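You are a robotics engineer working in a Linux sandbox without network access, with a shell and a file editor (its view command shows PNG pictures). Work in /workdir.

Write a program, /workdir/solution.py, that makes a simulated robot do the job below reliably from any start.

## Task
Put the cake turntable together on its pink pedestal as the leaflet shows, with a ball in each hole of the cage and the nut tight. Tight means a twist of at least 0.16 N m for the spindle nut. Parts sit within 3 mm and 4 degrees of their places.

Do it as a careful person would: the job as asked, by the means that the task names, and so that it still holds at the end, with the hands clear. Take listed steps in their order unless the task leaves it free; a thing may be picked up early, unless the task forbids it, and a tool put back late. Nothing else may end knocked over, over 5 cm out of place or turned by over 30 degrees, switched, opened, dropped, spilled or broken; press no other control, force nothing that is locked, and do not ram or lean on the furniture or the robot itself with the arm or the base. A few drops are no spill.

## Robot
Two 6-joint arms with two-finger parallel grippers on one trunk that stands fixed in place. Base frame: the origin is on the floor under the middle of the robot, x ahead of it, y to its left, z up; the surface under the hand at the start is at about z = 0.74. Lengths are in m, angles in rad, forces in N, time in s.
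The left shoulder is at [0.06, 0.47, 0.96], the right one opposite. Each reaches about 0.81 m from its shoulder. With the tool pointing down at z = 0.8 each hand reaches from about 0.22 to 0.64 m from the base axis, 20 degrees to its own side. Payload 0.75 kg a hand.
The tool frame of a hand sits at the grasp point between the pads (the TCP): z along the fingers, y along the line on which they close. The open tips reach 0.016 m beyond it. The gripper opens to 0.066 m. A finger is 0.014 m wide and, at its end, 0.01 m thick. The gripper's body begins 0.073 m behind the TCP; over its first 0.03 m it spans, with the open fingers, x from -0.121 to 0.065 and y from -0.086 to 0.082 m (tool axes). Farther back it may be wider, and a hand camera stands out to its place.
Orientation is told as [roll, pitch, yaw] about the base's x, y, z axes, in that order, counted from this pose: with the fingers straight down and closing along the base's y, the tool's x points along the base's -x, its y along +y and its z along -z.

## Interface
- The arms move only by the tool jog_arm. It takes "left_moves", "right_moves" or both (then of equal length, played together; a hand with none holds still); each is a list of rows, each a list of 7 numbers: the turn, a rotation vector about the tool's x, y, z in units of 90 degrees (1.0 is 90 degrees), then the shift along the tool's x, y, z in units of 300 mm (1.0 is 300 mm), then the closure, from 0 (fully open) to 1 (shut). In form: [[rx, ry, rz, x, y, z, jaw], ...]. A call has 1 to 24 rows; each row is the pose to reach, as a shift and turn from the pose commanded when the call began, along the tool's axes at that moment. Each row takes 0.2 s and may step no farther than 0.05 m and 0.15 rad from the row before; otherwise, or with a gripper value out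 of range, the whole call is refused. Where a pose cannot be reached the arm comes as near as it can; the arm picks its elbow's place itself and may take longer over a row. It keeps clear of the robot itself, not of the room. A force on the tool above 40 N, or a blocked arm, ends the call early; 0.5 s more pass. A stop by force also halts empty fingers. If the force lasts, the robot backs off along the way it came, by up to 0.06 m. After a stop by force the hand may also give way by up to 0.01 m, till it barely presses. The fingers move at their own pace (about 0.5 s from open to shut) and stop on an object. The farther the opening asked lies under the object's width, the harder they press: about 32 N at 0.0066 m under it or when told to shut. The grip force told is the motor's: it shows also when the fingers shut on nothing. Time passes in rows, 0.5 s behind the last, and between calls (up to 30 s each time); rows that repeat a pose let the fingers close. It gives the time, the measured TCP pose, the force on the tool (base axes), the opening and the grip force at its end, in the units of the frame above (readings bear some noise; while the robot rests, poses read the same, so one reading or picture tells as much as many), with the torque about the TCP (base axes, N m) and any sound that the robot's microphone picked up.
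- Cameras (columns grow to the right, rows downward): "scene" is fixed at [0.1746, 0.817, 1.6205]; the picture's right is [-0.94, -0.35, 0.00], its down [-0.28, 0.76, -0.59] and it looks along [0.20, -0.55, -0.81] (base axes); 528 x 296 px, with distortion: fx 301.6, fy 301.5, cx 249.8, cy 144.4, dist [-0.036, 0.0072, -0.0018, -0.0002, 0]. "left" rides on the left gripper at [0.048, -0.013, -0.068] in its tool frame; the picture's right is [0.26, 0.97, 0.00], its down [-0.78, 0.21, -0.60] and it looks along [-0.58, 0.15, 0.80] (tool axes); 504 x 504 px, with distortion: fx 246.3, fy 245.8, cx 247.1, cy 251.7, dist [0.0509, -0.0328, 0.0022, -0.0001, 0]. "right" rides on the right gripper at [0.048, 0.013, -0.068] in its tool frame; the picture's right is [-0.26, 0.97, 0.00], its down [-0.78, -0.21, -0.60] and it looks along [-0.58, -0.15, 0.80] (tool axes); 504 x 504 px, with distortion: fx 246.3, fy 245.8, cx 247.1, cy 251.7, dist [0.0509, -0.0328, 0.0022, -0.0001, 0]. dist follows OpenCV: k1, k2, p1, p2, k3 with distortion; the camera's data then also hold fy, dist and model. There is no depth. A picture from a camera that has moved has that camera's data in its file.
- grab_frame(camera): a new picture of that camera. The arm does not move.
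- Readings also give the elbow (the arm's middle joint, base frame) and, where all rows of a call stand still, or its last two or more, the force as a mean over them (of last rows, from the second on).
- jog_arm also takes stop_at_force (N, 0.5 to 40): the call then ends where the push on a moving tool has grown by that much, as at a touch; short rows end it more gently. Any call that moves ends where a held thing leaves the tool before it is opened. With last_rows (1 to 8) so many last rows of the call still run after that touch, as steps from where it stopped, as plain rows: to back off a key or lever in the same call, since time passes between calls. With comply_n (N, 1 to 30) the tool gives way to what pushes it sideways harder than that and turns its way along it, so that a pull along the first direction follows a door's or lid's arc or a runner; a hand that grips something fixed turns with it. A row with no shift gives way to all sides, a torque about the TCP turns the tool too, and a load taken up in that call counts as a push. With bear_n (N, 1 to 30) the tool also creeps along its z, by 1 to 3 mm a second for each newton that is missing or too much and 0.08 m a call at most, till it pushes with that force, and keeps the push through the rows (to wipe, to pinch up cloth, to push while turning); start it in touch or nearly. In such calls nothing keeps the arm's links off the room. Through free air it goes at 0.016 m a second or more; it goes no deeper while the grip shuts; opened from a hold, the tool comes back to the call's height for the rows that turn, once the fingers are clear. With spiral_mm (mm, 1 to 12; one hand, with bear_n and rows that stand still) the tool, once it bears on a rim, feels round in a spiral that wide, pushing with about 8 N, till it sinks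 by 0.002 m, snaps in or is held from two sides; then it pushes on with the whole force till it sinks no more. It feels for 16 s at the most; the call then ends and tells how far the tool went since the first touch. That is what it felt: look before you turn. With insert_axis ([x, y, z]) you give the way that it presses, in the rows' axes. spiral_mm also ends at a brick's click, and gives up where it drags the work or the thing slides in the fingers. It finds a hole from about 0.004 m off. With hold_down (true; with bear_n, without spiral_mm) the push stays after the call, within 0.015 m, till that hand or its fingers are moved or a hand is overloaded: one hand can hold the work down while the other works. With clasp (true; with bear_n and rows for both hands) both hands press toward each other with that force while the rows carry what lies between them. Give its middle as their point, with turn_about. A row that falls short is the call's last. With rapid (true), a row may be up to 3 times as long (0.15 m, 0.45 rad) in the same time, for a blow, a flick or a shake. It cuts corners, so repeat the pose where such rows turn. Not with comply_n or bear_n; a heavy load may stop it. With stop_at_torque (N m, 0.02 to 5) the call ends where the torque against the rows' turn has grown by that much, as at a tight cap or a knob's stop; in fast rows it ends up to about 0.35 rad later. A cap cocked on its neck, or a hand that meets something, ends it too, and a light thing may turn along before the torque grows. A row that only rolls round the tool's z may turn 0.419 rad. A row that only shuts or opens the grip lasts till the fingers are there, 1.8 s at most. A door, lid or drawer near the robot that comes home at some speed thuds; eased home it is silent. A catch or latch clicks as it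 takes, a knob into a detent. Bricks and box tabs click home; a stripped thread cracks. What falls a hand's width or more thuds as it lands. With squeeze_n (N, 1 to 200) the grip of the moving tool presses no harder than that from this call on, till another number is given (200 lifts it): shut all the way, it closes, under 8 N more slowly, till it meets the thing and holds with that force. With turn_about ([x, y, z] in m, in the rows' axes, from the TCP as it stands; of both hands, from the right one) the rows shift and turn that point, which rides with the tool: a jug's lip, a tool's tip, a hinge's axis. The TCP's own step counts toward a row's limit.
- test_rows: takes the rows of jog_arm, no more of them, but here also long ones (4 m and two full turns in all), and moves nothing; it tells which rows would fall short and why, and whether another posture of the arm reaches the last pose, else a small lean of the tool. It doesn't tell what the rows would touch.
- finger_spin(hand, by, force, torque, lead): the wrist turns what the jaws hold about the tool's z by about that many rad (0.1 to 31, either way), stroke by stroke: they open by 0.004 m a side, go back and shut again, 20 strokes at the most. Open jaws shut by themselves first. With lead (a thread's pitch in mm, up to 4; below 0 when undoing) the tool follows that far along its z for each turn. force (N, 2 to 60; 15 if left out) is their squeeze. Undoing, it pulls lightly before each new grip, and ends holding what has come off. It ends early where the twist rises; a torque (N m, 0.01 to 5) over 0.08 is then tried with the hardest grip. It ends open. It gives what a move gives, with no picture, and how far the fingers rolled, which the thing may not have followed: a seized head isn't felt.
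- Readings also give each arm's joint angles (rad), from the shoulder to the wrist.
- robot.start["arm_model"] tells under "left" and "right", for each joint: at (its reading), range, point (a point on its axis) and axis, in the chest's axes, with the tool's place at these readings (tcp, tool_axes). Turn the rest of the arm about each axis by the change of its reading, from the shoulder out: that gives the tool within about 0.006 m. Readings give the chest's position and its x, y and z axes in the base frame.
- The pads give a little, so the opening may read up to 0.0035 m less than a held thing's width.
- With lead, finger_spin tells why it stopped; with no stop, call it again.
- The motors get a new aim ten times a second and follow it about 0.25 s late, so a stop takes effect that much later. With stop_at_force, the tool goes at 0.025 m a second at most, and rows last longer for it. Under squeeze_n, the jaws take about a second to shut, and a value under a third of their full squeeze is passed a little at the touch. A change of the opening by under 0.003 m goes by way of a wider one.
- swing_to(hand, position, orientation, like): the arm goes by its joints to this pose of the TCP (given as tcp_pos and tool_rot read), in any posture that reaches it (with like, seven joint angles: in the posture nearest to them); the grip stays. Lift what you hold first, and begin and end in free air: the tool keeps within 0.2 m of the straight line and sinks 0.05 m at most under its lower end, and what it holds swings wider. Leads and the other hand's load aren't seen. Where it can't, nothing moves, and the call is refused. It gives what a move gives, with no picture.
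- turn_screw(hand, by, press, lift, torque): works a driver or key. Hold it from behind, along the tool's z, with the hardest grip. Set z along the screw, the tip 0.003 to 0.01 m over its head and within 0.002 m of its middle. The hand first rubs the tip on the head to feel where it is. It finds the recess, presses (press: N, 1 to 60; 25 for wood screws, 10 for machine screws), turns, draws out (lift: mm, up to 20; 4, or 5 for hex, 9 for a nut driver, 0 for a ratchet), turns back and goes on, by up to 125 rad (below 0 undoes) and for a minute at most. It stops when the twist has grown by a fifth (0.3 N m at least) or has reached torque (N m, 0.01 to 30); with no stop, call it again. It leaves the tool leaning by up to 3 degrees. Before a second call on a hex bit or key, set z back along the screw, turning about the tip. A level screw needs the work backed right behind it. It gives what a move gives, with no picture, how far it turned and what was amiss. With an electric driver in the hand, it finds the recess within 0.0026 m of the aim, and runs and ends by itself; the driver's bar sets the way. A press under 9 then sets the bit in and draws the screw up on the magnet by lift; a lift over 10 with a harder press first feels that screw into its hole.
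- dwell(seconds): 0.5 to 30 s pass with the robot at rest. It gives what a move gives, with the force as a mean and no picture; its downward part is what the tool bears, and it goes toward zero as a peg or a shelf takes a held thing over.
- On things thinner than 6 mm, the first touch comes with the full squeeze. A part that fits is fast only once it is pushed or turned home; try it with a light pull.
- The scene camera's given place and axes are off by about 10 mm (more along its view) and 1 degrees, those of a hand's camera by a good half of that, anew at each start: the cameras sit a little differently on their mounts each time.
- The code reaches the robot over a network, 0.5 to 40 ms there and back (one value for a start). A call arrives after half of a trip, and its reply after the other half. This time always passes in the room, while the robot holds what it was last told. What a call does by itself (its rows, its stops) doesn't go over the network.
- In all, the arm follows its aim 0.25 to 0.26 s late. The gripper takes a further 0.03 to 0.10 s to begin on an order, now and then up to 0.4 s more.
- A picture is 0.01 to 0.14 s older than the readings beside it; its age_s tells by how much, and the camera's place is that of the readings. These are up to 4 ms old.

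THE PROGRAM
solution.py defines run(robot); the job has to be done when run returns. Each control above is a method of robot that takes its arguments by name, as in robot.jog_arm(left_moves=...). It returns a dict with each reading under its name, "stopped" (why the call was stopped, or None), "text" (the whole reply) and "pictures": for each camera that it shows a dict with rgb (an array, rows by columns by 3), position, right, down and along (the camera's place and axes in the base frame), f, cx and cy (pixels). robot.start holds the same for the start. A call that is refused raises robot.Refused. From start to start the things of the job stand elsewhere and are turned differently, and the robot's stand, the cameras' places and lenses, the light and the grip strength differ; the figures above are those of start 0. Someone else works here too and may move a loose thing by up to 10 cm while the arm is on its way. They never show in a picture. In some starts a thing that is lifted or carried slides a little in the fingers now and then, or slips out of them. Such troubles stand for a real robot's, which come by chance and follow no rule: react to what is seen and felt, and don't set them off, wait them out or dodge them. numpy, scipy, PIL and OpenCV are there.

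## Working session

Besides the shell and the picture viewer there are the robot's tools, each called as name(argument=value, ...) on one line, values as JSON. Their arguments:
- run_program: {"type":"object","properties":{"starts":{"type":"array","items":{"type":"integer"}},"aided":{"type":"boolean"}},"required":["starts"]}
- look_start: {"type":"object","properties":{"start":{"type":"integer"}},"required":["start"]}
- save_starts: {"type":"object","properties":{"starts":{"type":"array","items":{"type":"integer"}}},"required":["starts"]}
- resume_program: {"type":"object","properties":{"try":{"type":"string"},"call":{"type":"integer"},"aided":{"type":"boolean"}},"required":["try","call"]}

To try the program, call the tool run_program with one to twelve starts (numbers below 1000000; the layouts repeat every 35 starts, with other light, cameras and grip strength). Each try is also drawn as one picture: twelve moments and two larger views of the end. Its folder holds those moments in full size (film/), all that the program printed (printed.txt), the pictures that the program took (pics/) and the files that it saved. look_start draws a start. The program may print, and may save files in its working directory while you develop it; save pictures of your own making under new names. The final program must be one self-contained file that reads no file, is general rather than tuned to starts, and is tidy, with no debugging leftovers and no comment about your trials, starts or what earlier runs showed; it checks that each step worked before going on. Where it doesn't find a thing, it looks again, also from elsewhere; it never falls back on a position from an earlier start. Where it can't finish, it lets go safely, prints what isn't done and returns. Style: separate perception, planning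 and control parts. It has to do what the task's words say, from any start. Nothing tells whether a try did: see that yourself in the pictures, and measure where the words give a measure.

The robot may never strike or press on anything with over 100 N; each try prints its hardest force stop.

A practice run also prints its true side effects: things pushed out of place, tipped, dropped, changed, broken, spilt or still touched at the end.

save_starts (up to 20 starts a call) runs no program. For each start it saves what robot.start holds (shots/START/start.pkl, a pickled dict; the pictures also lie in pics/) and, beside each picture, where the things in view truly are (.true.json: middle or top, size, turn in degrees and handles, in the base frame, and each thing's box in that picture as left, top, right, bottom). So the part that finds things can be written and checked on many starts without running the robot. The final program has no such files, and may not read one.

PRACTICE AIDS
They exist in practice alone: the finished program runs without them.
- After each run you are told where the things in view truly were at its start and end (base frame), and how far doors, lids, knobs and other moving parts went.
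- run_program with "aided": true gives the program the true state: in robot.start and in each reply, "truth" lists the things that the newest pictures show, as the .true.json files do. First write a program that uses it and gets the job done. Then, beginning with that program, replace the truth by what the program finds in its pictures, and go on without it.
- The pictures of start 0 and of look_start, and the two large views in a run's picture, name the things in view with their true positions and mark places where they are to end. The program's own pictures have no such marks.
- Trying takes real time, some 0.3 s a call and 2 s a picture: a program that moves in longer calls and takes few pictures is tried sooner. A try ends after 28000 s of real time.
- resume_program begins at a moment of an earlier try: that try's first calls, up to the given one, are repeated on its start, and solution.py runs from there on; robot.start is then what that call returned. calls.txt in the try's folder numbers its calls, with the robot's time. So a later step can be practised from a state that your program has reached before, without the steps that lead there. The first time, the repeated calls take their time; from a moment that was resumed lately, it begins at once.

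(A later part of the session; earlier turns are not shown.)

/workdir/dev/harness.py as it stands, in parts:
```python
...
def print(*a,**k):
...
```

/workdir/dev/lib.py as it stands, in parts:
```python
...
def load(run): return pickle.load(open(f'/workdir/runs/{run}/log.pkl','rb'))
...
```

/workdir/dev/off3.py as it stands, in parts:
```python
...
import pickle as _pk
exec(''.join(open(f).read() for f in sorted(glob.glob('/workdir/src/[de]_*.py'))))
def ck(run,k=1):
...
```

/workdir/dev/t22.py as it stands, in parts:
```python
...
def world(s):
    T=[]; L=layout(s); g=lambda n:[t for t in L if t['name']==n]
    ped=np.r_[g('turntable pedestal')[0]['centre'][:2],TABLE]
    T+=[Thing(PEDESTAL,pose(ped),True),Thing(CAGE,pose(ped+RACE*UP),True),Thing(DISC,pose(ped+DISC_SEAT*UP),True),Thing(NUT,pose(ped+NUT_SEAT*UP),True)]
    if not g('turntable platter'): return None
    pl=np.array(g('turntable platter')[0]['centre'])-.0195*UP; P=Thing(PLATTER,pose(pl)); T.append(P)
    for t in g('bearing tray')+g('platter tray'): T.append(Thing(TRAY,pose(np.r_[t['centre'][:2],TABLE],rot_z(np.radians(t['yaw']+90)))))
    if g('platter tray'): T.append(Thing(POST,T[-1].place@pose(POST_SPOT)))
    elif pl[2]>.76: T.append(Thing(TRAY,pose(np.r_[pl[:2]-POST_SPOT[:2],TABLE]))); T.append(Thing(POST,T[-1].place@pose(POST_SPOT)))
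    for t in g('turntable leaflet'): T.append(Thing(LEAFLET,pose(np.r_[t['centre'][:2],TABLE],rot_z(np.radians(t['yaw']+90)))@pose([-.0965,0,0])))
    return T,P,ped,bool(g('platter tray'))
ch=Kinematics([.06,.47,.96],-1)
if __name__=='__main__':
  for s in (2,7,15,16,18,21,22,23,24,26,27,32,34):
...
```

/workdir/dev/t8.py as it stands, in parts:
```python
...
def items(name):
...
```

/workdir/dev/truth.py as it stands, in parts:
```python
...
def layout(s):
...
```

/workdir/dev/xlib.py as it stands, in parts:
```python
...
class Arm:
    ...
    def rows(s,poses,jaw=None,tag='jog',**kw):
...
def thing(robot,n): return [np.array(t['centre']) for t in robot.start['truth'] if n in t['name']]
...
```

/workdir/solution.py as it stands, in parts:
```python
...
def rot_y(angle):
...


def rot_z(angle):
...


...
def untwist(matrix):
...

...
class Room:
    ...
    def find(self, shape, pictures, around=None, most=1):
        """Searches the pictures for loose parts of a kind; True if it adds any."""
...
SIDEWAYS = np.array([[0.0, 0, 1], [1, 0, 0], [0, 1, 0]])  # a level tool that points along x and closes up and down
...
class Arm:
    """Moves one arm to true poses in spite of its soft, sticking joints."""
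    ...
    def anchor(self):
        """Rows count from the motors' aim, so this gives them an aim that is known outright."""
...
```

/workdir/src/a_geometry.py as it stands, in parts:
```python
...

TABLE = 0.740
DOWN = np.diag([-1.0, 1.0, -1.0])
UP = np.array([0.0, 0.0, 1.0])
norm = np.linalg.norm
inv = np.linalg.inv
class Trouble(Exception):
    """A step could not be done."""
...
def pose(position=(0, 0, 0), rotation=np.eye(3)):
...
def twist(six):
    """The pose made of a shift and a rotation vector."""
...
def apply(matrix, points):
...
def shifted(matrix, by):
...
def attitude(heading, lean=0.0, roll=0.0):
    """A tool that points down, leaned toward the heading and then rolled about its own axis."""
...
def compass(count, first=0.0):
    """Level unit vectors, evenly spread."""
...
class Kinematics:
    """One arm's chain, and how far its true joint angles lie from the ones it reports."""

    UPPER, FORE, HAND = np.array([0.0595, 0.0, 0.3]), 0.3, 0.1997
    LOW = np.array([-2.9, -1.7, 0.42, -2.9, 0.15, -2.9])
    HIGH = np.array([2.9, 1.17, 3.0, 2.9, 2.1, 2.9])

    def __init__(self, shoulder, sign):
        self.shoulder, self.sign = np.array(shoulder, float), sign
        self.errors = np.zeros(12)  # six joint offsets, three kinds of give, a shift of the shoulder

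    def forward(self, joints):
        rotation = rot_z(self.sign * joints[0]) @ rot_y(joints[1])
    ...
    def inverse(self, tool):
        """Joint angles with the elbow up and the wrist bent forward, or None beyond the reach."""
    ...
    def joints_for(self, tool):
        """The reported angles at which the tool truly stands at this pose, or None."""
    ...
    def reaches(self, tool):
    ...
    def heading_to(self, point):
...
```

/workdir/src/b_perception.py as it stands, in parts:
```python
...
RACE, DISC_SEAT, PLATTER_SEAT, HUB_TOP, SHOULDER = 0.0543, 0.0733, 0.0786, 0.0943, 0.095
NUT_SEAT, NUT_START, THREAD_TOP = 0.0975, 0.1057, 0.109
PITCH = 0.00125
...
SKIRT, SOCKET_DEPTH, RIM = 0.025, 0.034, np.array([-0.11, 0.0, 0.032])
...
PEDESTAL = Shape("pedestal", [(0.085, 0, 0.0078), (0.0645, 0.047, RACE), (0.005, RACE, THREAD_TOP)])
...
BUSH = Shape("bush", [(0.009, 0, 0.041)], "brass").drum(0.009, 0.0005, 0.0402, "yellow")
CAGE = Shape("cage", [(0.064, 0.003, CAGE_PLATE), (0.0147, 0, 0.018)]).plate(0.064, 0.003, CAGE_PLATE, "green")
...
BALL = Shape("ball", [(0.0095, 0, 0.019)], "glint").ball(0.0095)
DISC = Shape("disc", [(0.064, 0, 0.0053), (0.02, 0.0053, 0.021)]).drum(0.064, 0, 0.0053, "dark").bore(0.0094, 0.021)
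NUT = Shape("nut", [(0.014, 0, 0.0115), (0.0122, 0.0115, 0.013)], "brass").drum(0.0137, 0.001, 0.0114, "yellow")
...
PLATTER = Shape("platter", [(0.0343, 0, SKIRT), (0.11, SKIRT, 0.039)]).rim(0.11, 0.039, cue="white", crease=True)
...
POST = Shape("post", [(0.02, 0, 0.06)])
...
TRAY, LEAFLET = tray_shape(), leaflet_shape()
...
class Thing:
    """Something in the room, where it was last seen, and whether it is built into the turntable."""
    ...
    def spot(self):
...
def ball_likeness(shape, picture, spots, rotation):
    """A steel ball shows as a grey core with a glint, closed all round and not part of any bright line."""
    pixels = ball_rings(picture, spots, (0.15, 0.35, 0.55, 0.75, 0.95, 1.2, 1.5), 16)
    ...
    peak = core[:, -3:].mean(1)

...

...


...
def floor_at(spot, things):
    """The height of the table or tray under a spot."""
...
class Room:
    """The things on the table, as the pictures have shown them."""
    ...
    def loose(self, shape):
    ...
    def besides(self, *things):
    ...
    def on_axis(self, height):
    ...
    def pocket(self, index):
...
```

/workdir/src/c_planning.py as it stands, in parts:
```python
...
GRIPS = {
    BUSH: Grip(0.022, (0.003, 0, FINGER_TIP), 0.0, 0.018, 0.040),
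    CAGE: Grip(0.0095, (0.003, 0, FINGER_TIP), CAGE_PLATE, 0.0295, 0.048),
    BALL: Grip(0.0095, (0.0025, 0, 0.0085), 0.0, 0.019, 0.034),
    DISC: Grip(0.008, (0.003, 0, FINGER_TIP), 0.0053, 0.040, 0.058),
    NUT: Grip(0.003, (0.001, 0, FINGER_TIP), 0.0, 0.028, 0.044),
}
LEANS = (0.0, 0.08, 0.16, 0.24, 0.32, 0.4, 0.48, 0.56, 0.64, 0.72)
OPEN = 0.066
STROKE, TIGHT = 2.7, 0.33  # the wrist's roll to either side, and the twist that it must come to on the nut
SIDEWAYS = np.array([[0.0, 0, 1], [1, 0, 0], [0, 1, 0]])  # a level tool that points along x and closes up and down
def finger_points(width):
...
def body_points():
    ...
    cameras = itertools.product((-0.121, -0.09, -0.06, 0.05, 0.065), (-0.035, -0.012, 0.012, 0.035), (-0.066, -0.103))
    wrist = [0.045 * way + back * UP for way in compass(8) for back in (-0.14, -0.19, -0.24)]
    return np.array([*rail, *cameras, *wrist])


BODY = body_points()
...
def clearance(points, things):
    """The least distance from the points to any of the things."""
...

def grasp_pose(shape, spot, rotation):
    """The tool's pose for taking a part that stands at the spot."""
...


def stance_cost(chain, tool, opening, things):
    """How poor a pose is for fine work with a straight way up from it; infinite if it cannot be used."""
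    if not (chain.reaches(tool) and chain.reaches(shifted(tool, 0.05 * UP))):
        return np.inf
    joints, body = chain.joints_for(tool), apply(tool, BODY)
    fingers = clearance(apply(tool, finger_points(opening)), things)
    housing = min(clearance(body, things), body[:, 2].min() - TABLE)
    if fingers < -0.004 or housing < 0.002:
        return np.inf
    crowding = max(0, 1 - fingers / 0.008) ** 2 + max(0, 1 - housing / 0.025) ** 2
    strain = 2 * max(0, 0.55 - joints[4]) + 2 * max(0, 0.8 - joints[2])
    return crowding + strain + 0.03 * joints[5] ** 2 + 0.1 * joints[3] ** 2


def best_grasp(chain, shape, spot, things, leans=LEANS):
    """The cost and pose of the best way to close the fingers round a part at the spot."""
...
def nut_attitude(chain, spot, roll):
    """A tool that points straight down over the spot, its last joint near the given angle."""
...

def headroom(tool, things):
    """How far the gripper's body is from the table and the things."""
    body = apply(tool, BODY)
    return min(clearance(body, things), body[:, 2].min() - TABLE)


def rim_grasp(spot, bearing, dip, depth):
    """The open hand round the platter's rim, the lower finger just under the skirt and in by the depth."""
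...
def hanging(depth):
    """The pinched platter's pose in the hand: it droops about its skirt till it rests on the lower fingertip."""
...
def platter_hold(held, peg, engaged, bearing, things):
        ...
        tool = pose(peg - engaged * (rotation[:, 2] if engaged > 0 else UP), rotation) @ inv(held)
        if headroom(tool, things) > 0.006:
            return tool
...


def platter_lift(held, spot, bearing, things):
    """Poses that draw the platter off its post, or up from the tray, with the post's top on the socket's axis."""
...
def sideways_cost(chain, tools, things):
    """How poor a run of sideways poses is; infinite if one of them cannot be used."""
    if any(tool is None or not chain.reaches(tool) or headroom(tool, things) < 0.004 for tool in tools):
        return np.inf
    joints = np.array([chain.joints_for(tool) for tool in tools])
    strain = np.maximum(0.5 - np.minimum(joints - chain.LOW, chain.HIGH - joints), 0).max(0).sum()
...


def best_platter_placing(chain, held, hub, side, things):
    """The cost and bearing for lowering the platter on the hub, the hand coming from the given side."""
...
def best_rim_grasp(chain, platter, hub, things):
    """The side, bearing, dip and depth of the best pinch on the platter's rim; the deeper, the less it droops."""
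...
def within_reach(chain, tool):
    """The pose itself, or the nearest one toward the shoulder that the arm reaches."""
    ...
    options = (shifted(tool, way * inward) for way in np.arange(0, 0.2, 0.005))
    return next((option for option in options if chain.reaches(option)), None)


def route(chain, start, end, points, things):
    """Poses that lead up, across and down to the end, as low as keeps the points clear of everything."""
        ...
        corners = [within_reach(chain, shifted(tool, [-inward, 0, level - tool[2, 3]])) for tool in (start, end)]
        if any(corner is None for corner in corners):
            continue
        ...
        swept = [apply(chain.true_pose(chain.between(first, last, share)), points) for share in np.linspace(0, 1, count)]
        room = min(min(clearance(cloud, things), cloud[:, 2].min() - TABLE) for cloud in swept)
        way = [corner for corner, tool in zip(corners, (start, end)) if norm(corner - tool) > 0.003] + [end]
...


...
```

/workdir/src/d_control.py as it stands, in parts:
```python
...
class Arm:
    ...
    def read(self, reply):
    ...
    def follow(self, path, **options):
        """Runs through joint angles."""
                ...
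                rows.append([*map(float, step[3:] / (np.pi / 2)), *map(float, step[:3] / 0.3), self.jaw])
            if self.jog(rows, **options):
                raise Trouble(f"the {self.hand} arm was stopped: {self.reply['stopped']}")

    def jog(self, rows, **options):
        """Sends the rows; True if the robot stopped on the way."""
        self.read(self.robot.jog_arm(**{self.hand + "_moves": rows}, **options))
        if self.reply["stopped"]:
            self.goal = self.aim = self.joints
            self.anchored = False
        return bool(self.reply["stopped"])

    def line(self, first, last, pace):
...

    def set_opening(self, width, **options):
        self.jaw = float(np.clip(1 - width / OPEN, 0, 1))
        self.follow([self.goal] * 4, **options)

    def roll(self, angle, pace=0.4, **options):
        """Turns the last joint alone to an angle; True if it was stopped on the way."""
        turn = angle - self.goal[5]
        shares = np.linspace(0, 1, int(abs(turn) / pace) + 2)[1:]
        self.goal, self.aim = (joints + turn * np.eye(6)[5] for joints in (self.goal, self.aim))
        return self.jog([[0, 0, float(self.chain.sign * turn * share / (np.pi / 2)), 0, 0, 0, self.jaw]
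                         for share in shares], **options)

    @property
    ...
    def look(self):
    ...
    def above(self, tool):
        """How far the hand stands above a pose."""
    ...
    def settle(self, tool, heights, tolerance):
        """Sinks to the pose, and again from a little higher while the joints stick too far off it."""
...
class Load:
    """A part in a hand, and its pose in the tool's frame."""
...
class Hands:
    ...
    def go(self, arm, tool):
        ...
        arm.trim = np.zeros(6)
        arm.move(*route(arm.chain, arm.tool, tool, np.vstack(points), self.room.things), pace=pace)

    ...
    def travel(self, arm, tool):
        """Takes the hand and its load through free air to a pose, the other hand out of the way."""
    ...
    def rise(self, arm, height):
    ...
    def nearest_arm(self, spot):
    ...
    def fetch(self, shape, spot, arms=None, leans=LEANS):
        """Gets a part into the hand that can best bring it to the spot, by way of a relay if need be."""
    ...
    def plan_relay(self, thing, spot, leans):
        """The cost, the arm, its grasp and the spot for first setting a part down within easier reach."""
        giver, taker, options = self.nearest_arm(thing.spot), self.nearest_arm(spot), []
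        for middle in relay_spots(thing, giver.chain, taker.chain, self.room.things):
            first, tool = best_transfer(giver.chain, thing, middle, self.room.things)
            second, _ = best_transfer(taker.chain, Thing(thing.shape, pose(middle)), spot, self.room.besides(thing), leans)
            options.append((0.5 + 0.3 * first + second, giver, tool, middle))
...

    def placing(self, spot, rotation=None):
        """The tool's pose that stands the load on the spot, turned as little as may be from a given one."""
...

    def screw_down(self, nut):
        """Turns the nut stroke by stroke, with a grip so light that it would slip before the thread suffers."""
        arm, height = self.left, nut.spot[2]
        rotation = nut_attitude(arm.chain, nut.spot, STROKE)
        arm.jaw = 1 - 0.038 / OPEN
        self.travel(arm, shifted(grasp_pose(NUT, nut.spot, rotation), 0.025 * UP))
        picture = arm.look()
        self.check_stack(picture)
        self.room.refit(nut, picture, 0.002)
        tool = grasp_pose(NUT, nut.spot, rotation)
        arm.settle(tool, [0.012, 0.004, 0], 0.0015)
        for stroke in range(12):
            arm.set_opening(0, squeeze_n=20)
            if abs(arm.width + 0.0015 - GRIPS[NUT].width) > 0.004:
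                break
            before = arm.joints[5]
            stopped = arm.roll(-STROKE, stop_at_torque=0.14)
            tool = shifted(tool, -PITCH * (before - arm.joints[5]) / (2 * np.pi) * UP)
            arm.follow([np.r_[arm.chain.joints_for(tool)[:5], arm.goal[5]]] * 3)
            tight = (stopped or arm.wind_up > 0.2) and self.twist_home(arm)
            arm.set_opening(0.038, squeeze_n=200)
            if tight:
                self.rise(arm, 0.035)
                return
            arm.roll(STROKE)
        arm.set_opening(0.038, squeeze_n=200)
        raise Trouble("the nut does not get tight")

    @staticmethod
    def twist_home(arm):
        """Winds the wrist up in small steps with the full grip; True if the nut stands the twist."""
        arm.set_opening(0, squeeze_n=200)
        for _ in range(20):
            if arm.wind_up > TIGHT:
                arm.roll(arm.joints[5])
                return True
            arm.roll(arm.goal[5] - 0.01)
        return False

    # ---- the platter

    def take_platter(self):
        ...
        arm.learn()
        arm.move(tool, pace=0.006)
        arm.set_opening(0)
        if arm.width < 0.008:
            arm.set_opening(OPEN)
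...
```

```bash
cd /workdir; cp -r src old/src_ctx4; python3 - <<'E'
import re
def sub(f,a,b,n=1):
    s=open(f).read(); assert s.count(a)>=1,(f,a); open(f,'w').write(s.replace(a,b) if n==0 else s.replace(a,b,n))
G,P,C,D,J=['src/'+x for x in ('a_geometry.py','b_perception.py','c_planning.py','d_control.py','e_job.py')]
# ---- robot's stand
sub(G,'TABLE = 0.740\n','TABLE = 0.740\nSTAND_FRONT, STAND_TOP = 0.175, 0.885  # the robot\'s own stand, with a margin\n')
sub(C,'''def grasp_pose(shape''','''def headroom(points, things):
    """How far the points are from the things, the table and the robot's stand."""
    stand = np.maximum(points[:, 0] - STAND_FRONT, points[:, 2] - STAND_TOP)
    return min(clearance(points, things), points[:, 2].min() - TABLE, stand.min())


def grasp_pose(shape''')
sub(C,'''def headroom(tool, things):
    """How far the gripper's body is from the table and the things."""
    body = apply(tool, BODY)
    return min(clearance(body, things), body[:, 2].min() - TABLE)


''','')
sub(C,'''    joints, body = chain.joints_for(tool), apply(tool, BODY)
    fingers = clearance(apply(tool, finger_points(opening)), things)
    housing = min(clearance(body, things), body[:, 2].min() - TABLE)
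''','''    joints, housing = chain.joints_for(tool), headroom(apply(tool, BODY), things)
    fingers = clearance(apply(tool, finger_points(opening)), things)
''')
sub(C,'if headroom(tool, things) > 0.006:','if headroom(apply(tool, BODY), things) > 0.006:')
sub(C,'''    if any(tool is None or not chain.reaches(tool) or headroom(tool, things) < 0.004 for tool in tools):
        return np.inf
''','''    if any(tool is None or not chain.reaches(tool) or headroom(apply(tool, BODY), things) < 0.004 for tool in tools):
        return np.inf
''')
sub(C,'room = min(min(clearance(cloud, things), cloud[:, 2].min() - TABLE) for cloud in swept)','room = min(headroom(cloud, things) for cloud in swept)')
# ---- arm
sub(D,'''            if self.jog(rows, **options):
                raise Trouble(f"the {self.hand} arm was stopped: {self.reply['stopped']}")

    def jog(self, rows, **options):
        """Sends the rows; True if the robot stopped on the way."""
        self.read(self.robot.jog_arm(**{self.hand + "_moves": rows}, **options))
        if self.reply["stopped"]:
            self.goal = self.aim = self.joints
            self.anchored = False
        return bool(self.reply["stopped"])
''','''            self.jog(rows, **options)

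    def jog(self, rows, **options):
        """Sends the rows. If the arm stops short, they count from where it stands from then on."""
        self.read(self.robot.jog_arm(**{self.hand + "_moves": rows}, **options))
        reasons = [text for key, text in self.reply.items() if text and (key == "stopped" or "out of reach" in key)]
        if reasons:
            self.goal, self.aim, self.anchored = self.joints, self.joints + self.aim - self.goal, False
            raise Trouble(f"the {self.hand} arm stopped short ({reasons[0]})")
''')
sub(D,'''    def set_opening(self, width, **options):
        self.jaw = float(np.clip(1 - width / OPEN, 0, 1))
        self.follow([self.goal] * 4, **options)

    def roll(self, angle, pace=0.4, **options):
        """Turns the last joint alone to an angle; True if it was stopped on the way."""
        turn = angle - self.goal[5]
        shares = np.linspace(0, 1, int(abs(turn) / pace) + 2)[1:]
        self.goal, self.aim = (joints + turn * np.eye(6)[5] for joints in (self.goal, self.aim))
        return self.jog([[0, 0, float(self.chain.sign * turn * share / (np.pi / 2)), 0, 0, 0, self.jaw]
                         for share in shares], **options)
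''','''    def set_opening(self, width, squeeze=200):
        self.jaw = float(np.clip(1 - width / OPEN, 0, 1))
        self.jog([[0, 0, 0, 0, 0, 0, self.jaw]] * 4, squeeze_n=squeeze)

    def roll(self, angle):
        """Turns the last joint alone to an angle."""
        turn = angle - self.goal[5]
        shares = np.linspace(0, 1, int(abs(turn) / 0.4) + 2)[1:]
        self.goal, self.aim = (joints + turn * np.eye(6)[5] for joints in (self.goal, self.aim))
        self.jog([[0, 0, float(self.chain.sign * turn * share / (np.pi / 2)), 0, 0, 0, self.jaw] for share in shares])

    def sink(self, depth):
        """Moves the aim of a hand that points down along its own axis, and changes nothing else."""
        aim = self.chain.inverse(self.chain.forward(self.aim) @ pose(depth * UP))
        self.goal, self.aim = self.goal + aim - self.aim, aim
        self.jog([[0, 0, 0, 0, 0, float(depth / 0.3), self.jaw]] * 2)
''')
s=open(D).read()
a=s.index('    def screw_down(self, nut):'); b=s.index('    # ---- the platter')
s=s[:a]+'''    def screw_down(self, nut):
        """Turns the nut stroke by stroke till it stands the twist."""
        arm, depth = self.left, nut.spot[2] - self.room.on_axis(NUT_SEAT)[2]
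        rotation = nut_attitude(arm.chain, nut.spot, -STROKE)
        arm.jaw = 1 - NUT_OPENING / OPEN
        self.travel(arm, shifted(grasp_pose(NUT, nut.spot, rotation), 0.025 * UP))
        self.check_stack(arm.look())
        seated, resisted = grasp_pose(NUT, self.room.on_axis(NUT_SEAT), rotation), False
        arm.settle(shifted(seated, depth * UP), [0.014, 0.006, 0.002], 0.0015)
        for _ in range(12):
            arm.roll(STROKE)
            arm.sink(np.clip(0.7 * (arm.above(seated) - depth), -0.002, 0.003))
            tight = (resisted or depth < PITCH) and self.twist_home(arm)
            resisted = tight or self.stroke(arm)
            arm.set_opening(NUT_OPENING)
            if tight:
                return self.rise(arm, 0.035)
            depth = max(0, depth - PITCH * STROKE / np.pi)
        raise Trouble("the nut does not get tight")

    @staticmethod
    def stroke(arm):
        """Turns the nut with a grip so light that it slips before anything suffers; True if the nut resisted."""
        arm.set_opening(0, squeeze=20)
        if abs(arm.width + 0.0015 - GRIPS[NUT].width) > 0.004:
            arm.set_opening(NUT_OPENING)
            raise Trouble("the fingers did not close on the nut")
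        arm.roll(-STROKE)
        return arm.wind_up > 0.13

    @staticmethod
    def twist_home(arm):
        """Winds the wrist up with the full grip, pressing the pedestal down; True if the nut stands the twist."""
        arm.set_opening(0)
        arm.sink(0.006)
        for _ in range(10):
            arm.roll(arm.goal[5] - (TIGHT + 0.04 - arm.wind_up) / arm.ROLL_STIFFNESS)
            tight = arm.wind_up > TIGHT
            if tight:
                break
        arm.roll(arm.joints[5])
        arm.sink(-0.006)
        return tight

'''+s[b:]
open(D,'w').write(s)
sub(C,'OPEN = 0.066\n','OPEN, NUT_OPENING = 0.066, 0.038\n')
sub(J,'arm.roll(-STROKE, stop_at_torque=0.14)','hands.stroke(arm)')
sub(D,'''            arm.move(tool, pace=0.006)
            arm.look()
''','''            arm.move(tool, pace=0.006)
''')
E
cat > dev/dry.py <<'E'
from t22 import *
import sys
from multiprocessing import Pool
def full_world(s,rng=None):
    L=layout(s); g=lambda n:[t for t in L if t['name']==n]; T=[]
    T.append(Thing(PEDESTAL,pose(np.r_[g('turntable pedestal')[0]['centre'][:2],TABLE]),True))
    w=world(s)
    if w is None: return None
    T+=[t for t in w[0] if t.shape in (TRAY,POST,LEAFLET,PLATTER)]
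    for n,sh in (('brass bush',BUSH),('ball cage',CAGE),('steel ball',BALL),('bearing disc',DISC),('spindle nut',NUT)):
        for t in g(n):
            p=np.r_[t['centre'][:2],0]; p[2]=floor_at(p,T); T.append(Thing(sh,pose(p)))
    return T
class FArm:
    def __init__(s,hand):
        s.hand=hand; sg=-1 if hand=='left' else 1; s.chain=Kinematics([.06,-sg*.47,.96],sg); s.tool=pose([.32,-sg*.5,.97],attitude(0)); s.width=.04
    def move(s,*t,**k):
        for x in t:
            if s.chain.joints_for(x) is None: raise Trouble('reach')
        s.tool=t[-1]
lean=lambda t:np.arccos(min(1,-t[2,2]))
class FH(Hands):
    def __init__(s,room): s.left,s.right=s.arms=[FArm('left'),FArm('right')]; s.room,s.load,s.last_seen,s.log=room,None,{},[]
    def check_stack(s,p): pass
    def view(s,arm,tool): s.travel(arm,tool)
    def take(s,arm,thing,tool):
        g=GRIPS[thing.shape]; arm.width=g.opening; s.travel(arm,shifted(tool,(thing.shape.height-g.height+.045)*UP))
        s.room.things.remove(thing); s.load=Load(arm,thing,inv(tool)@thing.place); arm.move(shifted(tool,.04*UP)); arm.width=g.width
        s.log.append('%s%d'%(arm.hand[0],round(lean(tool)*10)))
    def put(s,spot,up,fitted,rot=None):
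        arm=s.load.arm; tool=s.placing(spot,rot); s.travel(arm,shifted(tool,up*UP)); t=s.load.thing; s.load=None; t.place=pose(spot); t.fitted=fitted; s.room.things.append(t); arm.tool=shifted(tool,.045*UP)
        if t.shape is BALL and lean(tool)>.25: s.log.append('/%d'%round(lean(tool)*10))
    def set_down(s,spot): s.put(spot,.035,False); s.log.append('>')
def dry(s):
    T=full_world(s)
    if T is None: return f'{s} -'
    room=Room(); room.things=T; h=FH(room); t0=time.process_time()
    try:
        for sh,rest in ((BUSH,RACE),(CAGE,RACE),*[(BALL,i) for i in range(6)],(DISC,DISC_SEAT),(NUT,NUT_START)):
            h.log.append(' '+sh.name[0].upper()+':' if sh is not BALL else ' ')
            if not room.loose(sh): h.log.append('?'); continue
            if sh is BALL: h.fetch(sh,room.pocket(rest)+.0062*UP); h.put(room.pocket(rest)+.0062*UP,.04,True); T[-1].place=pose(room.pocket(rest))
            elif sh is NUT: h.fetch(sh,room.on_axis(rest),[h.left],[0.]); h.put(room.on_axis(rest),.033,True,nut_attitude(h.left.chain,room.on_axis(0),STROKE))
            else: h.fetch(sh,room.on_axis(rest)); h.put(room.on_axis(rest),THREAD_TOP-rest+.03,True)
        P=room.loose(PLATTER)[0]; ch=h.left.chain; side,b,dip,depth=best_rim_grasp(ch,P,room.on_axis(HUB_TOP),room.things); O=room.besides(P)
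        c,b2=best_platter_placing(ch,hanging(depth),room.on_axis(HUB_TOP),side,O)
        h.log.append(' P:%d dip%.2f d%.0f c%.1f t%.1f'%(side,dip,depth*1e3,c,b2-ch.heading_to(room.on_axis(0))))
    except Trouble as e: h.log.append(' !! '+str(e))
    return '%d %.2f'%(s,norm((room.on_axis(0)-h.left.chain.shoulder)[:2]))+''.join(h.log)+' %.0fs'%(time.process_time()-t0)
if __name__=='__main__':
    for r in Pool(8).imap(dry,[int(a) for a in sys.argv[1:]] or range(35)): print(r,flush=True)
E
export OMP_NUM_THREADS=1 OPENBLAS_NUM_THREADS=1; nproc; cd dev; time python3 dry.py
```

```text
1
0 0.35 B:l0 C:l0 l0 l0 r0>l0 l3 r0>l0 r2>l0 D:l4>l0 N:l0 P:-1 dip0.35 d42 c0.4 t-0.8 45s
1 0.39 B:l0 C:l0 l0 l0 l2 l3 r0>l0 r0>l0 D:r5>l0 N:l0>l0 P:-1 dip0.35 d42 c0.4 t-0.9 44s
2 0.42 B:l0 C:l0 l0 l0 l0 r0>l0 r0>l0 r0>l0 D:l2 N:l0 P:1 dip0.50 d31 c1.0 t1.3 33s
3 0.47 B:l0 C:l0 l0 l0 l2 r0>l0 r4>l0 r0>l0 D:l5>l0 N:l0 P:-1 dip0.25 d42 c0.3 t-0.7 43s
4 0.33 B:l0 C:l0 l0 r0>l0 r0>l0 r0>l0 r0>l0 r0>l0 D:r4>l0 N:l0 P:-1 dip0.45 d42 c0.5 t-1.0 48s
5 0.54 B:l0 C:l3 l0 l0 r1>l1 r0>l1 r0>l1 r0>l1 D:r3>l0 N:l0 P:-1 dip0.35 d42 c0.4 t-0.5 49s
6 0.52 B:l0 C:l6 l2>l0 l0 r3>l0 l0 r0>l0 ? D:r2>l0 N:l0 P:-1 dip0.35 d42 c0.3 t-0.6 37s
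7 0.54 B:l2 C:r6 r7/7 l5>l0 l2 r0>l0 r0>l0 r0>l0 D:r6 N:l0 P:-1 dip0.50 d23 c0.6 t-0.6 42s
8 0.43 B:l0 C:l2 l2 r0>l0 r0>l0 r0>l0 r0>l0 r0>l0 D:r0>l2 N:l0 P:-1 dip0.45 d42 c0.4 t-0.7 50s
9 0.45 B:l0 C:l1 l0 l0 l5>l0 r0>l0 r0>l0 r0>l0 D:l6>l1 N:l0 P:-1 dip0.25 d42 c0.4 t-0.5 44s
10 0.51 B:l1 C:l3 l0 l0 r0>l1 r0>l1 r0>l1 r0>l1 D:r2>l3 N:l0 P:-1 dip0.35 d42 c0.3 t-0.7 49s
11 0.43 B:l0 C:l0 l0 l0 r1>l0 r5>l0 r1>l0 r0>l0 D:l4>l0 N:l0 P:-1 dip0.45 d42 c0.4 t-0.9 44s
12 0.50 B:l0 C:l5 l6>l0 r0>l0 r0>l0 r3>l0 r0>l0 r0>l0 D:r4>l4 N:l0 P:-1 dip0.25 d42 c0.4 t-0.5 54s
13 0.53 B:l0 C:l2 l0 l2 r1>l0 r2>l0 r6>l0 r0>l0 D:r6>l0 N:l0 P:-1 dip0.25 d42 c0.3 t-0.7 46s
14 0.38 B:l0 C:l0 l0 r0>l0 r0>l0 r3>l0 r0>l0 r0>l0 D:l4>l0 N:l0 P:-1 dip0.45 d42 c0.4 t-0.7 46s
15 0.46 B:l0 C:l0 r0>l0 r0>l0 r6>l0 r0>l0 r0>l0 r0>l0 D:l4 N:l0 P:1 dip0.50 d31 c1.0 t1.3 41s
16 0.48 B:l1 C:l2 l0 l2 l0 r0>l0 r1>l0 r0>l0 D:r4>l2 N:l0 P:-1 dip0.50 d31 c0.5 t-0.6 35s
17 0.50 B:l3 C:r2 r1>l0 r5>l0 r0>l0 r0 r0 r0 D:r2 N:l0 P:-1 dip0.35 d42 c0.4 t-0.6 45s
18 0.50 B:? C:l1 l0 r0>l0 r0>l0 r0>l0 r0>l0 r0>l0 D:r3>l1 N:l0 P:-1 dip0.50 d31 c0.5 t-0.6 38s
19 0.46 B:l0 C:l0 l3 l0 l0 r2>l0 r0>l0 r0>l0 D:l4>l0 N:l0 P:-1 dip0.45 d42 c0.5 t-0.4 42s
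20 0.58 B:l1 C:l4 l0 r4>l0 r0>l0 r0>l0 r0>l0 r0>l0 D:r4>l4 N: !! no hand can bring the nut 44s
21 0.57 B:l0 C:l1 l0 l0 r2>l0 r1>l0 r0>l0 r0>l0 D:l6>l1 N:l0 P:1 dip0.50 d31 c0.7 t0.9 36s
22 0.36 B:l0 C:l0 l0 l0 l4 r0>l0 r2>l0 r0>l0 D:l4>l0 N:l0 !! there is no room to take the platter by its rim 33s
Still running in the background as job /tmp/bash_jobs.1000/91aaba48024f (pid 4659).
```

```bash
tail -13 /tmp/bash_jobs.1000/91aaba48024f/stdout; cd /workdir/dev; export OMP_NUM_THREADS=1 OPENBLAS_NUM_THREADS=1; python3 - <<'E'
from off3 import *
job=ck('021_start7',3); room=job.room; H=job.hands
print([ (t.shape.name,t.spot.round(3).tolist()) for t in room.things])
spot=room.pocket(0)+.0062*UP
for a in H.arms:
    print(a.hand,a.chain.errors.round(3), 'place',best_grasp(a.chain,BALL,spot,room.things)[0])
    for b in room.loose(BALL): 
        c,t=best_grasp(a.chain,BALL,b.spot,room.besides(b)); print('  ',b.spot.round(3),round(c,2),None if t is None else np.arccos(-t[2,2]).round(2))
E
```

```text
22 0.36 B:l0 C:l0 l0 l0 l4 r0>l0 r2>l0 r0>l0 D:l4>l0 N:l0 !! there is no room to take the platter by its rim 33s
23 0.45 B:l0 C:l1 l0 r0>l0 r0>l0 r0>l0 r0>l0 r0>l0 D:r3>l2 N:l0 P:-1 dip0.50 d31 c0.5 t-0.7 39s
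24 0.39 B:l0 C:l0 l0 l2 r3>l0 r2>l0 r0>l0 r0>l0 D:l4>l0 N:? P:-1 dip0.55 d22 c0.8 t-0.8 34s
25 0.49 B:l0 C:l0 r1>l0 r3>l0 r0>l0 r0>l0 r0>l0 r0>l0 D:r4>l0 N:l0 P:-1 dip0.35 d42 c0.4 t-0.6 45s
26 0.37 B:l0 C:l0 l0 r0>l0 r6>l0 r0>l0 r0>l0 r0>l0 D:l2 N:? !! there is no room to take the platter by its rim 36s
27 0.44 B:l0 C:l0 l0 l5>l0 r3>l0 r5>l0 r2>l0 r0>l0 D:l2 N:l0 P:1 dip0.50 d31 c0.9 t1.2 33s
28 0.48 B:l0 C:r2 l1 l0 r3>l0 r6>l0 r0 r0 D:r2 N:l0 P:-1 dip0.35 d42 c0.4 t-0.6 38s
29 0.48 B:l0 C:l3 l1 r0>l0 r0>l1 r0>l0 r0>l0 r0>l0 D:r2>l3 N:l0 P:-1 dip0.35 d42 c0.3 t-0.6 56s
30 0.47 B:l0 C:l3 l0 l2 r0>l1 r0>l1 r6>l0 r0>l1 D:r2>l3 N:l0 P:-1 dip0.35 d42 c0.3 t-0.6 48s
31 0.42 B:l0 C:l0 r4>l0 l0 r0>l0 r1>l0 r0>l0 r0>l0 D:l4>l0 N:l0 P:-1 dip0.35 d42 c0.4 t-0.7 46s
32 0.47 B:l0 C:l0 l0 r0>l0 r4>l0 r0>l0 r0>l0 r0>l0 D:l3 N:l0 P:1 dip0.50 d31 c1.1 t1.3 38s
33 0.53 B:l0 C:l3 l2>l0 l0 l1 r0>l1 r0>l1 r0>l1 D:r2>l3 N:? P:-1 dip0.35 d42 c1.0 t-0.8 49s
34 0.46 B:l0 C:l0 l2 l0 r0>l0 l2 r0>l0 r0>l0 D:l2 N:l0 P:1 dip0.50 d31 c1.1 t1.3 34s
[('platter', [0.407, 0.51, 0.743]), ('pedestal', [0.446, 0.102, 0.74]), ('disc', [0.591, -0.136, 0.743]), ('leaflet', [0.7, 0.116, 0.74]), ('tray', [0.511, -0.191, 0.74]), ('tray', [0.501, 0.425, 0.74]), ('nut', [0.311, 0.393, 0.74]), ('post', [0.546, 0.424, 0.744]), ('ball', [0.316, -0.07, 0.74]), ('ball', [0.584, 0.005, 0.74]), ('ball', [0.376, -0.377, 0.74]), ('ball', [0.615, 0.089, 0.74]), ('ball', [0.307, -0.17, 0.74]), ('ball', [0.514, -0.281, 0.744]), ('bush', [0.446, 0.102, 0.794]), ('cage', [0.446, 0.102, 0.794])]
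left [ 0.    0.01  0.   -0.03  0.   -0.    0.   -0.   -0.   -0.    0.    0.  ] place 0.7657152763245225
   [ 0.32 -0.07  0.74] 0.12 0.16
   [0.58 0.01 0.74] inf None
   [ 0.38 -0.38  0.74] inf None
   [0.61 0.09 0.74] 1.08 0.48
   [ 0.31 -0.17  0.74] 1.0 0.56
   [ 0.51 -0.28  0.74] inf None
right [-0.01  0.    0.    0.04 -0.01  0.    0.    0.   -0.    0.   -0.    0.  ] place 2.843395489104384
   [ 0.32 -0.07  0.74] 0.02 0.0
   [0.58 0.01 0.74] 1.81 0.72
   [ 0.38 -0.38  0.74] 0.0 0.0
   [0.61 0.09 0.74] inf None
   [ 0.31 -0.17  0.74] 0.0 0.0
   [ 0.51 -0.28  0.74] 0.02 0.0
```

```bash
cd /workdir; cat > dev/ed.py <<'E'
G,P,C,D,J=['/workdir/src/'+x for x in ('a_geometry.py','b_perception.py','c_planning.py','d_control.py','e_job.py')]
def sub(f,a,b):
    s=open(f).read(); assert s.count(a)==1,(f,s.count(a),a); open(f,'w').write(s.replace(a,b))
def block(f,start,end,new):
    s=open(f).read(); a=s.index(start); b=s.index(end,a+1) if end else len(s); open(f,'w').write(s[:a]+new+s[b:])
E
cd dev; python3 - <<'E'
from ed import *
sub(G,'0.175, 0.885','0.168, 0.88')
sub(C,"wrist = [0.045 * way + back * UP for way in compass(8) for back in (-0.14, -0.19, -0.24)]",
"wrist = [radius * way + back * UP for way in compass(8) for radius, back in ((0.045, -0.14), (0.045, -0.2), (0.022, -0.24))]")
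sub(C,"0.64, 0.72)","0.64, 0.72, 0.8)")
sub(C,'''    if not (chain.reaches(tool) and chain.reaches(shifted(tool, 0.05 * UP))):
        return np.inf
''','''    if not (chain.reaches(tool) and chain.reaches(shifted(tool, 0.016 * UP))):
        return np.inf
''')
sub(C,"strain = 2 * max(0, 0.55 - joints[4]) + 2 * max(0, 0.8 - joints[2])","strain = 2 * max(0, 0.55 - joints[4]) + 2 * max(0, 0.8 - joints[2]) + (not chain.reaches(shifted(tool, 0.05 * UP)))")
sub(C,'''    return next((option for option in options if chain.reaches(option)), None)''','''    return next((option for option in options if chain.reaches(option)), tool)''')
sub(C,"if any(corner is None for corner in corners):","if not all(chain.reaches(corner) for corner in corners):")
sub(G,"[-2.9, -1.7, 0.42,","[-2.9, -1.7, 0.34,")
sub(D,"arm.move(*route(arm.chain, arm.tool, tool, np.vstack(points), self.room.things), pace=pace)","way = route(arm.chain, arm.tool, within_reach(arm.chain, tool), np.vstack(points), self.room.things)\n        arm.move(*way, pace=pace)")
sub(D,'''        giver, taker, options = self.nearest_arm(thing.spot), self.nearest_arm(spot), []
''','''        others, taker, options = self.room.besides(thing), self.nearest_arm(spot), []
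        giver = min(self.arms, key=lambda arm: best_grasp(arm.chain, thing.shape, thing.spot, others)[0])
''')
sub(D,"Thing(thing.shape, pose(middle)), spot, self.room.besides(thing), leans)","Thing(thing.shape, pose(middle)), spot, others, leans)")
E
export OMP_NUM_THREADS=1 OPENBLAS_NUM_THREADS=1; python3 - <<'E'
from t22 import *
for s in (22,26,27,2,24,34):
    T,P,ped,tr=world(s); O=[t for t in T if t is not P]
    print(s,'ped',ped.round(2),'plat',P.spot.round(2),[(t.shape.name,t.spot[:2].round(2).tolist()) for t in T if t.shape in (TRAY,POST,LEAFLET)])
    for side in (1,-1):
        print('  side',side,np.round(best_platter_placing(ch,hanging(.025),ped+HUB_TOP*UP,side,O),2),end=' ')
        floor=floor_at(P.spot,T); out=[]
        for turn in np.arange(.5,1.9,.15):
            best='-'
            for dip in np.arange(.25,.62,.05):
                b=ch.heading_to(P.spot)+side*turn; depth=min(0.042,(P.spot[2]+SKIRT-floor-0.002-0.013*np.cos(dip))/np.sin(dip))
                tool=rim_grasp(P.spot,b,dip,depth); tools=[tool,tool@pose([0,0,-depth-.02])]
                if min(clearance(apply(t,finger_points(OPEN)),O) for t in tools)<=.002: best='f' if best=='-' else best; continue
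                if not all(ch.reaches(t) for t in tools): best='r' if best in '-f' else best; continue
                if not np.isfinite(sideways_cost(ch,tools,O)): best='h' if best in '-fr' else best; continue
                if not np.isfinite(sideways_cost(ch,platter_lift(hanging(depth),P.spot,b,O),O)): best='l'; continue
                best='%.0f'%(depth*1e3); break
            out.append(best)
        print(out)
E
```

```text
22 ped [0.36 0.28 0.74] plat [0.38 0.67 0.74] [('tray', [0.46, -0.04])]
  side 1 [ inf 0.85] ['31', '31', '31', '31', '31', '31', '31', 'l', 'l', 'l']
  side -1 [ 0.66 -1.35] ['h', 'h', 'h', 'h', 'h', 'h', 'h', 'h', 'l', 'l']
26 ped [0.38 0.28 0.74] plat [0.37 0.6  0.74] [('tray', [0.46, 0.0]), ('tray', [0.45, 0.63]), ('post', [0.49, 0.63])]
  side 1 [ inf 0.76] ['l', '25', '23', '23', 'l', 'l', '23', 'l', 'l', 'l']
  side -1 [ 0.66 -1.24] ['h', 'h', 'f', 'f', 'f', 'h', 'h', 'h', 'l', 'l']
27 ped [0.49 0.36 0.74] plat [0.41 0.77 0.74] [('tray', [0.46, 0.06]), ('leaflet', [0.65, 0.36])]
  side 1 [0.85 0.84] ['31', '31', '31', '31', '31', '31', '31', 'l', 'l', 'r']
  side -1 [ 0.63 -0.96] ['h', 'h', 'h', 'h', 'h', 'h', 'h', 'h', 'l', 'r']
2 ped [0.46 0.34 0.74] plat [0.42 0.72 0.74] [('tray', [0.46, 0.0])]
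  side 1 [  inf -0.02] ['31', '31', '31', '31', '31', '31', '31', 'l', 'l', 'r']
  side -1 [ 0.64 -1.02] ['h', 'h', 'h', 'h', 'h', 'h', 'h', 'l', 'l', 'r']
24 ped [0.37 0.23 0.74] plat [0.38 0.49 0.74] [('tray', [0.46, -0.04]), ('tray', [0.45, 0.58]), ('post', [0.49, 0.58]), ('leaflet', [0.65, 0.22])]
  side 1 [ inf 0.84] ['f', 'h', 'h', 'h', 'h', 'h', 'h', 'h', 'h', 'h']
  side -1 [ 0.66 -1.46] ['f', 'h', 'h', 'h', 'h', '23', '25', 'l', 'l', 'l']
34 ped [0.48 0.31 0.74] plat [0.39 0.69 0.74] [('tray', [0.46, 0.0]), ('leaflet', [0.65, 0.29])]
  side 1 [0.97 0.83] ['31', '31', '31', '31', '31', '31', '31', 'l', 'l', 'l']
  side -1 [ 0.62 -1.07] ['h', 'h', 'h', 'h', 'h', 'h', 'h', 'h', 'l', 'l']
```

```bash
cd /workdir; cat > dev/x7.py <<'E'

def run(robot):
    arm=Arm(robot,'left'); arm.anchor()
    arm.move(pose([.40,.55,1.0],attitude(0)))
    R=rot_z(-0.5)@rot_y(0.3)@SIDEWAYS
    arm.move(pose([.45,.6,.98],R))
    origin=inv(arm.chain.forward(arm.aim)); out=open('map.txt','w')
    def row(T):
        s=untwist(origin@T); return [*map(float,s[3:]/(np.pi/2)),*map(float,s[:3]/.3),0.]
    for z,dip in ((0.84,-.1),(.86,.45),(0.88,.45),(.90,.45)):
      for bear in (-0.3,-1.0):
        for y in (0.45,0.55,0.6,0.65,0.7,0.75,.8,.9):
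            R=rot_z(bear)@rot_y(dip)@SIDEWAYS
            xs=np.arange(.28,.045,-.01)
            Ts=[pose(np.array([x,y,z])+0.1997*R[:,2],R) for x in xs]
            try:
                r=robot.test_rows(left_moves=[row(T) for T in Ts]); t=r['text']
            except Exception as e: t='EX '+str(e)
            print(z,bear,y,t[t.find('(row'):][:50] if '(row' in t else t[:30],file=out,flush=True)
    raise SystemError('mapping only')
E
cat src/*.py dev/x7.py > solution.py
```

```text
(no output)
```

run_program(starts=[27])

```text
start 27: the program crashed; ended at 15 s after 68 calls; force stops 0; side effects: none; picture: runs/023_start27/film.png
truly, at the start (base frame, m): turntable pedestal middle [0.486, 0.357, 0.794], turned -84.0 degrees; brass bush middle [0.607, 0.343, 0.761], turned -75.0 degrees; ball cage middle [0.38, 0.11, 0.753], turned -90.0 degrees; steel ball middle [0.535, -0.049, 0.753], turned -107.0 degrees; steel ball middle [0.488, -0.058, 0.753], turned 22.0 degrees; steel ball middle [0.421, -0.145, 0.749], turned 138.0 degrees; steel ball middle [0.364, 0.283, 0.749], turned 87.0 degrees; steel ball middle [0.546, 0.001, 0.756], turned 8.0 degrees; steel ball middle [0.58, -0.047, 0.753], turned -110.0 degrees; bearing disc middle [0.556, 0.109, 0.754], turned 167.0 degrees; turntable platter middle [0.406, 0.772, 0.763], turned 170.0 degrees; spindle nut middle [0.314, 0.494, 0.746], turned -87.0 degrees; bearing tray middle [0.46, 0.055, 0.746], turned -90.0 degrees; turntable leaflet middle [0.742, 0.36, 0.873], turned -90.0 degrees
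truly, at the end (base frame, m): turntable pedestal middle [0.486, 0.357, 0.794], turned -84.0 degrees; brass bush middle [0.607, 0.343, 0.761], turned -75.0 degrees; ball cage middle [0.38, 0.11, 0.753], turned -90.0 degrees; steel ball middle [0.535, -0.049, 0.753], turned -107.0 degrees; steel ball middle [0.488, -0.058, 0.753], turned 22.0 degrees; steel ball middle [0.421, -0.145, 0.749], turned 138.0 degrees; steel ball middle [0.364, 0.283, 0.749], turned 87.0 degrees; steel ball middle [0.546, 0.001, 0.756], turned 8.0 degrees; steel ball middle [0.58, -0.047, 0.753], turned -110.0 degrees; bearing disc middle [0.556, 0.109, 0.754], turned 167.0 degrees; turntable platter middle [0.406, 0.772, 0.763], turned 170.0 degrees; spindle nut middle [0.314, 0.494, 0.746], turned -87.0 degrees; platter tray middle [0.454, 0.682, 0.772], turned -89.0 degrees; bearing tray middle [0.46, 0.055, 0.746], turned -90.0 degrees; turntable leaflet middle [0.742, 0.36, 0.873], turned -90.0 degrees
Traceback (most recent call last):
  File "solution.py", line 1762, in run
    raise SystemError('mapping only')
SystemError: mapping only
```

```bash
cd /workdir; cat runs/023_start27/map.txt | paste - - | cut -c1-170
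```

```text
0.84 -0.3 0.45 (row 9: the arm would meet the robot's body; short	0.84 -0.3 0.55 (row 9: the arm would meet the robot's body; short
0.84 -0.3 0.6 (row 9: the arm would meet the robot's body; short	0.84 -0.3 0.65 (row 15: the arm would meet the robot's body; shor
0.84 -0.3 0.7 (row 15: the arm would meet the robot's body; shor	0.84 -0.3 0.75 every row is in reach
0.84 -0.3 0.8 every row is in reach	0.84 -0.3 0.9 every row is in reach
0.84 -1.0 0.45 (row 6: the arm would meet the robot's body; short	0.84 -1.0 0.55 (row 6: the arm would meet the robot's body; short
0.84 -1.0 0.6 (row 6: the arm would meet the robot's body; short	0.84 -1.0 0.65 (row 6: the arm would meet the robot's body; short
0.84 -1.0 0.7 (row 6: the arm would meet the robot's body; short	0.84 -1.0 0.75 (row 8: the arm would meet the robot's body; short
0.84 -1.0 0.8 every row is in reach	0.84 -1.0 0.9 every row is in reach
0.86 -0.3 0.45 (row 10: the arm would meet the robot's body; shor	0.86 -0.3 0.55 (row 11: the arm would meet the robot's body; shor
0.86 -0.3 0.6 (row 11: the arm would meet the robot's body; shor	0.86 -0.3 0.65 (row 14: the arm would meet the robot's body; shor
0.86 -0.3 0.7 (row 14: the arm would meet the robot's body; shor	0.86 -0.3 0.75 every row is in reach
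0.86 -0.3 0.8 every row is in reach	0.86 -0.3 0.9 every row is in reach
0.86 -1.0 0.45 (row 6: the arm would meet the robot's body; short	0.86 -1.0 0.55 (row 6: the arm would meet the robot's body; short
0.86 -1.0 0.6 (row 6: the arm would meet the robot's body; short	0.86 -1.0 0.65 (row 6: the arm would meet the robot's body; short
0.86 -1.0 0.7 (row 6: the arm would meet the robot's body; short	0.86 -1.0 0.75 (row 18: the arm would meet the robot's body; shor
0.86 -1.0 0.8 every row is in reach	0.86 -1.0 0.9 every row is in reach
0.88 -0.3 0.45 (row 10: the arm would meet the robot's body; shor	0.88 -0.3 0.55 (row 12: the arm would meet the robot's body; shor
0.88 -0.3 0.6 (row 13: the arm would meet the robot's body; shor	0.88 -0.3 0.65 (row 14: the arm would meet the robot's body; shor
0.88 -0.3 0.7 (row 14: the arm would meet the robot's body; shor	0.88 -0.3 0.75 every row is in reach
0.88 -0.3 0.8 every row is in reach	0.88 -0.3 0.9 every row is in reach
0.88 -1.0 0.45 (row 6: the arm would meet the robot's body; short	0.88 -1.0 0.55 (row 6: the arm would meet the robot's body; short
0.88 -1.0 0.6 (row 6: the arm would meet the robot's body; short	0.88 -1.0 0.65 (row 6: the arm would meet the robot's body; short
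0.88 -1.0 0.7 (row 6: the arm would meet the robot's body; short	0.88 -1.0 0.75 (row 20: the arm would meet the robot's body; shor
0.88 -1.0 0.8 every row is in reach	0.88 -1.0 0.9 every row is in reach
0.9 -0.3 0.45 (row 11: the arm would meet the robot's body; shor	0.9 -0.3 0.55 (row 13: the arm would meet the robot's body; shor
0.9 -0.3 0.6 (row 15: the arm would meet the robot's body; shor	0.9 -0.3 0.65 (row 15: the arm would meet the robot's body; shor
0.9 -0.3 0.7 (row 21: the arm would meet the robot's body; shor	0.9 -0.3 0.75 every row is in reach
0.9 -0.3 0.8 every row is in reach	0.9 -0.3 0.9 every row is in reach
0.9 -1.0 0.45 (row 11: the arm would meet the robot's body; shor	0.9 -1.0 0.55 (row 6: the arm would meet the robot's body; short
0.9 -1.0 0.6 (row 6: the arm would meet the robot's body; short	0.9 -1.0 0.65 (row 7: the arm would meet the robot's body; short
0.9 -1.0 0.7 (row 11: the arm would meet the robot's body; shor	0.9 -1.0 0.75 (row 21: the arm would meet the robot's body; shor
0.9 -1.0 0.8 every row is in reach	0.9 -1.0 0.9 every row is in reach
```

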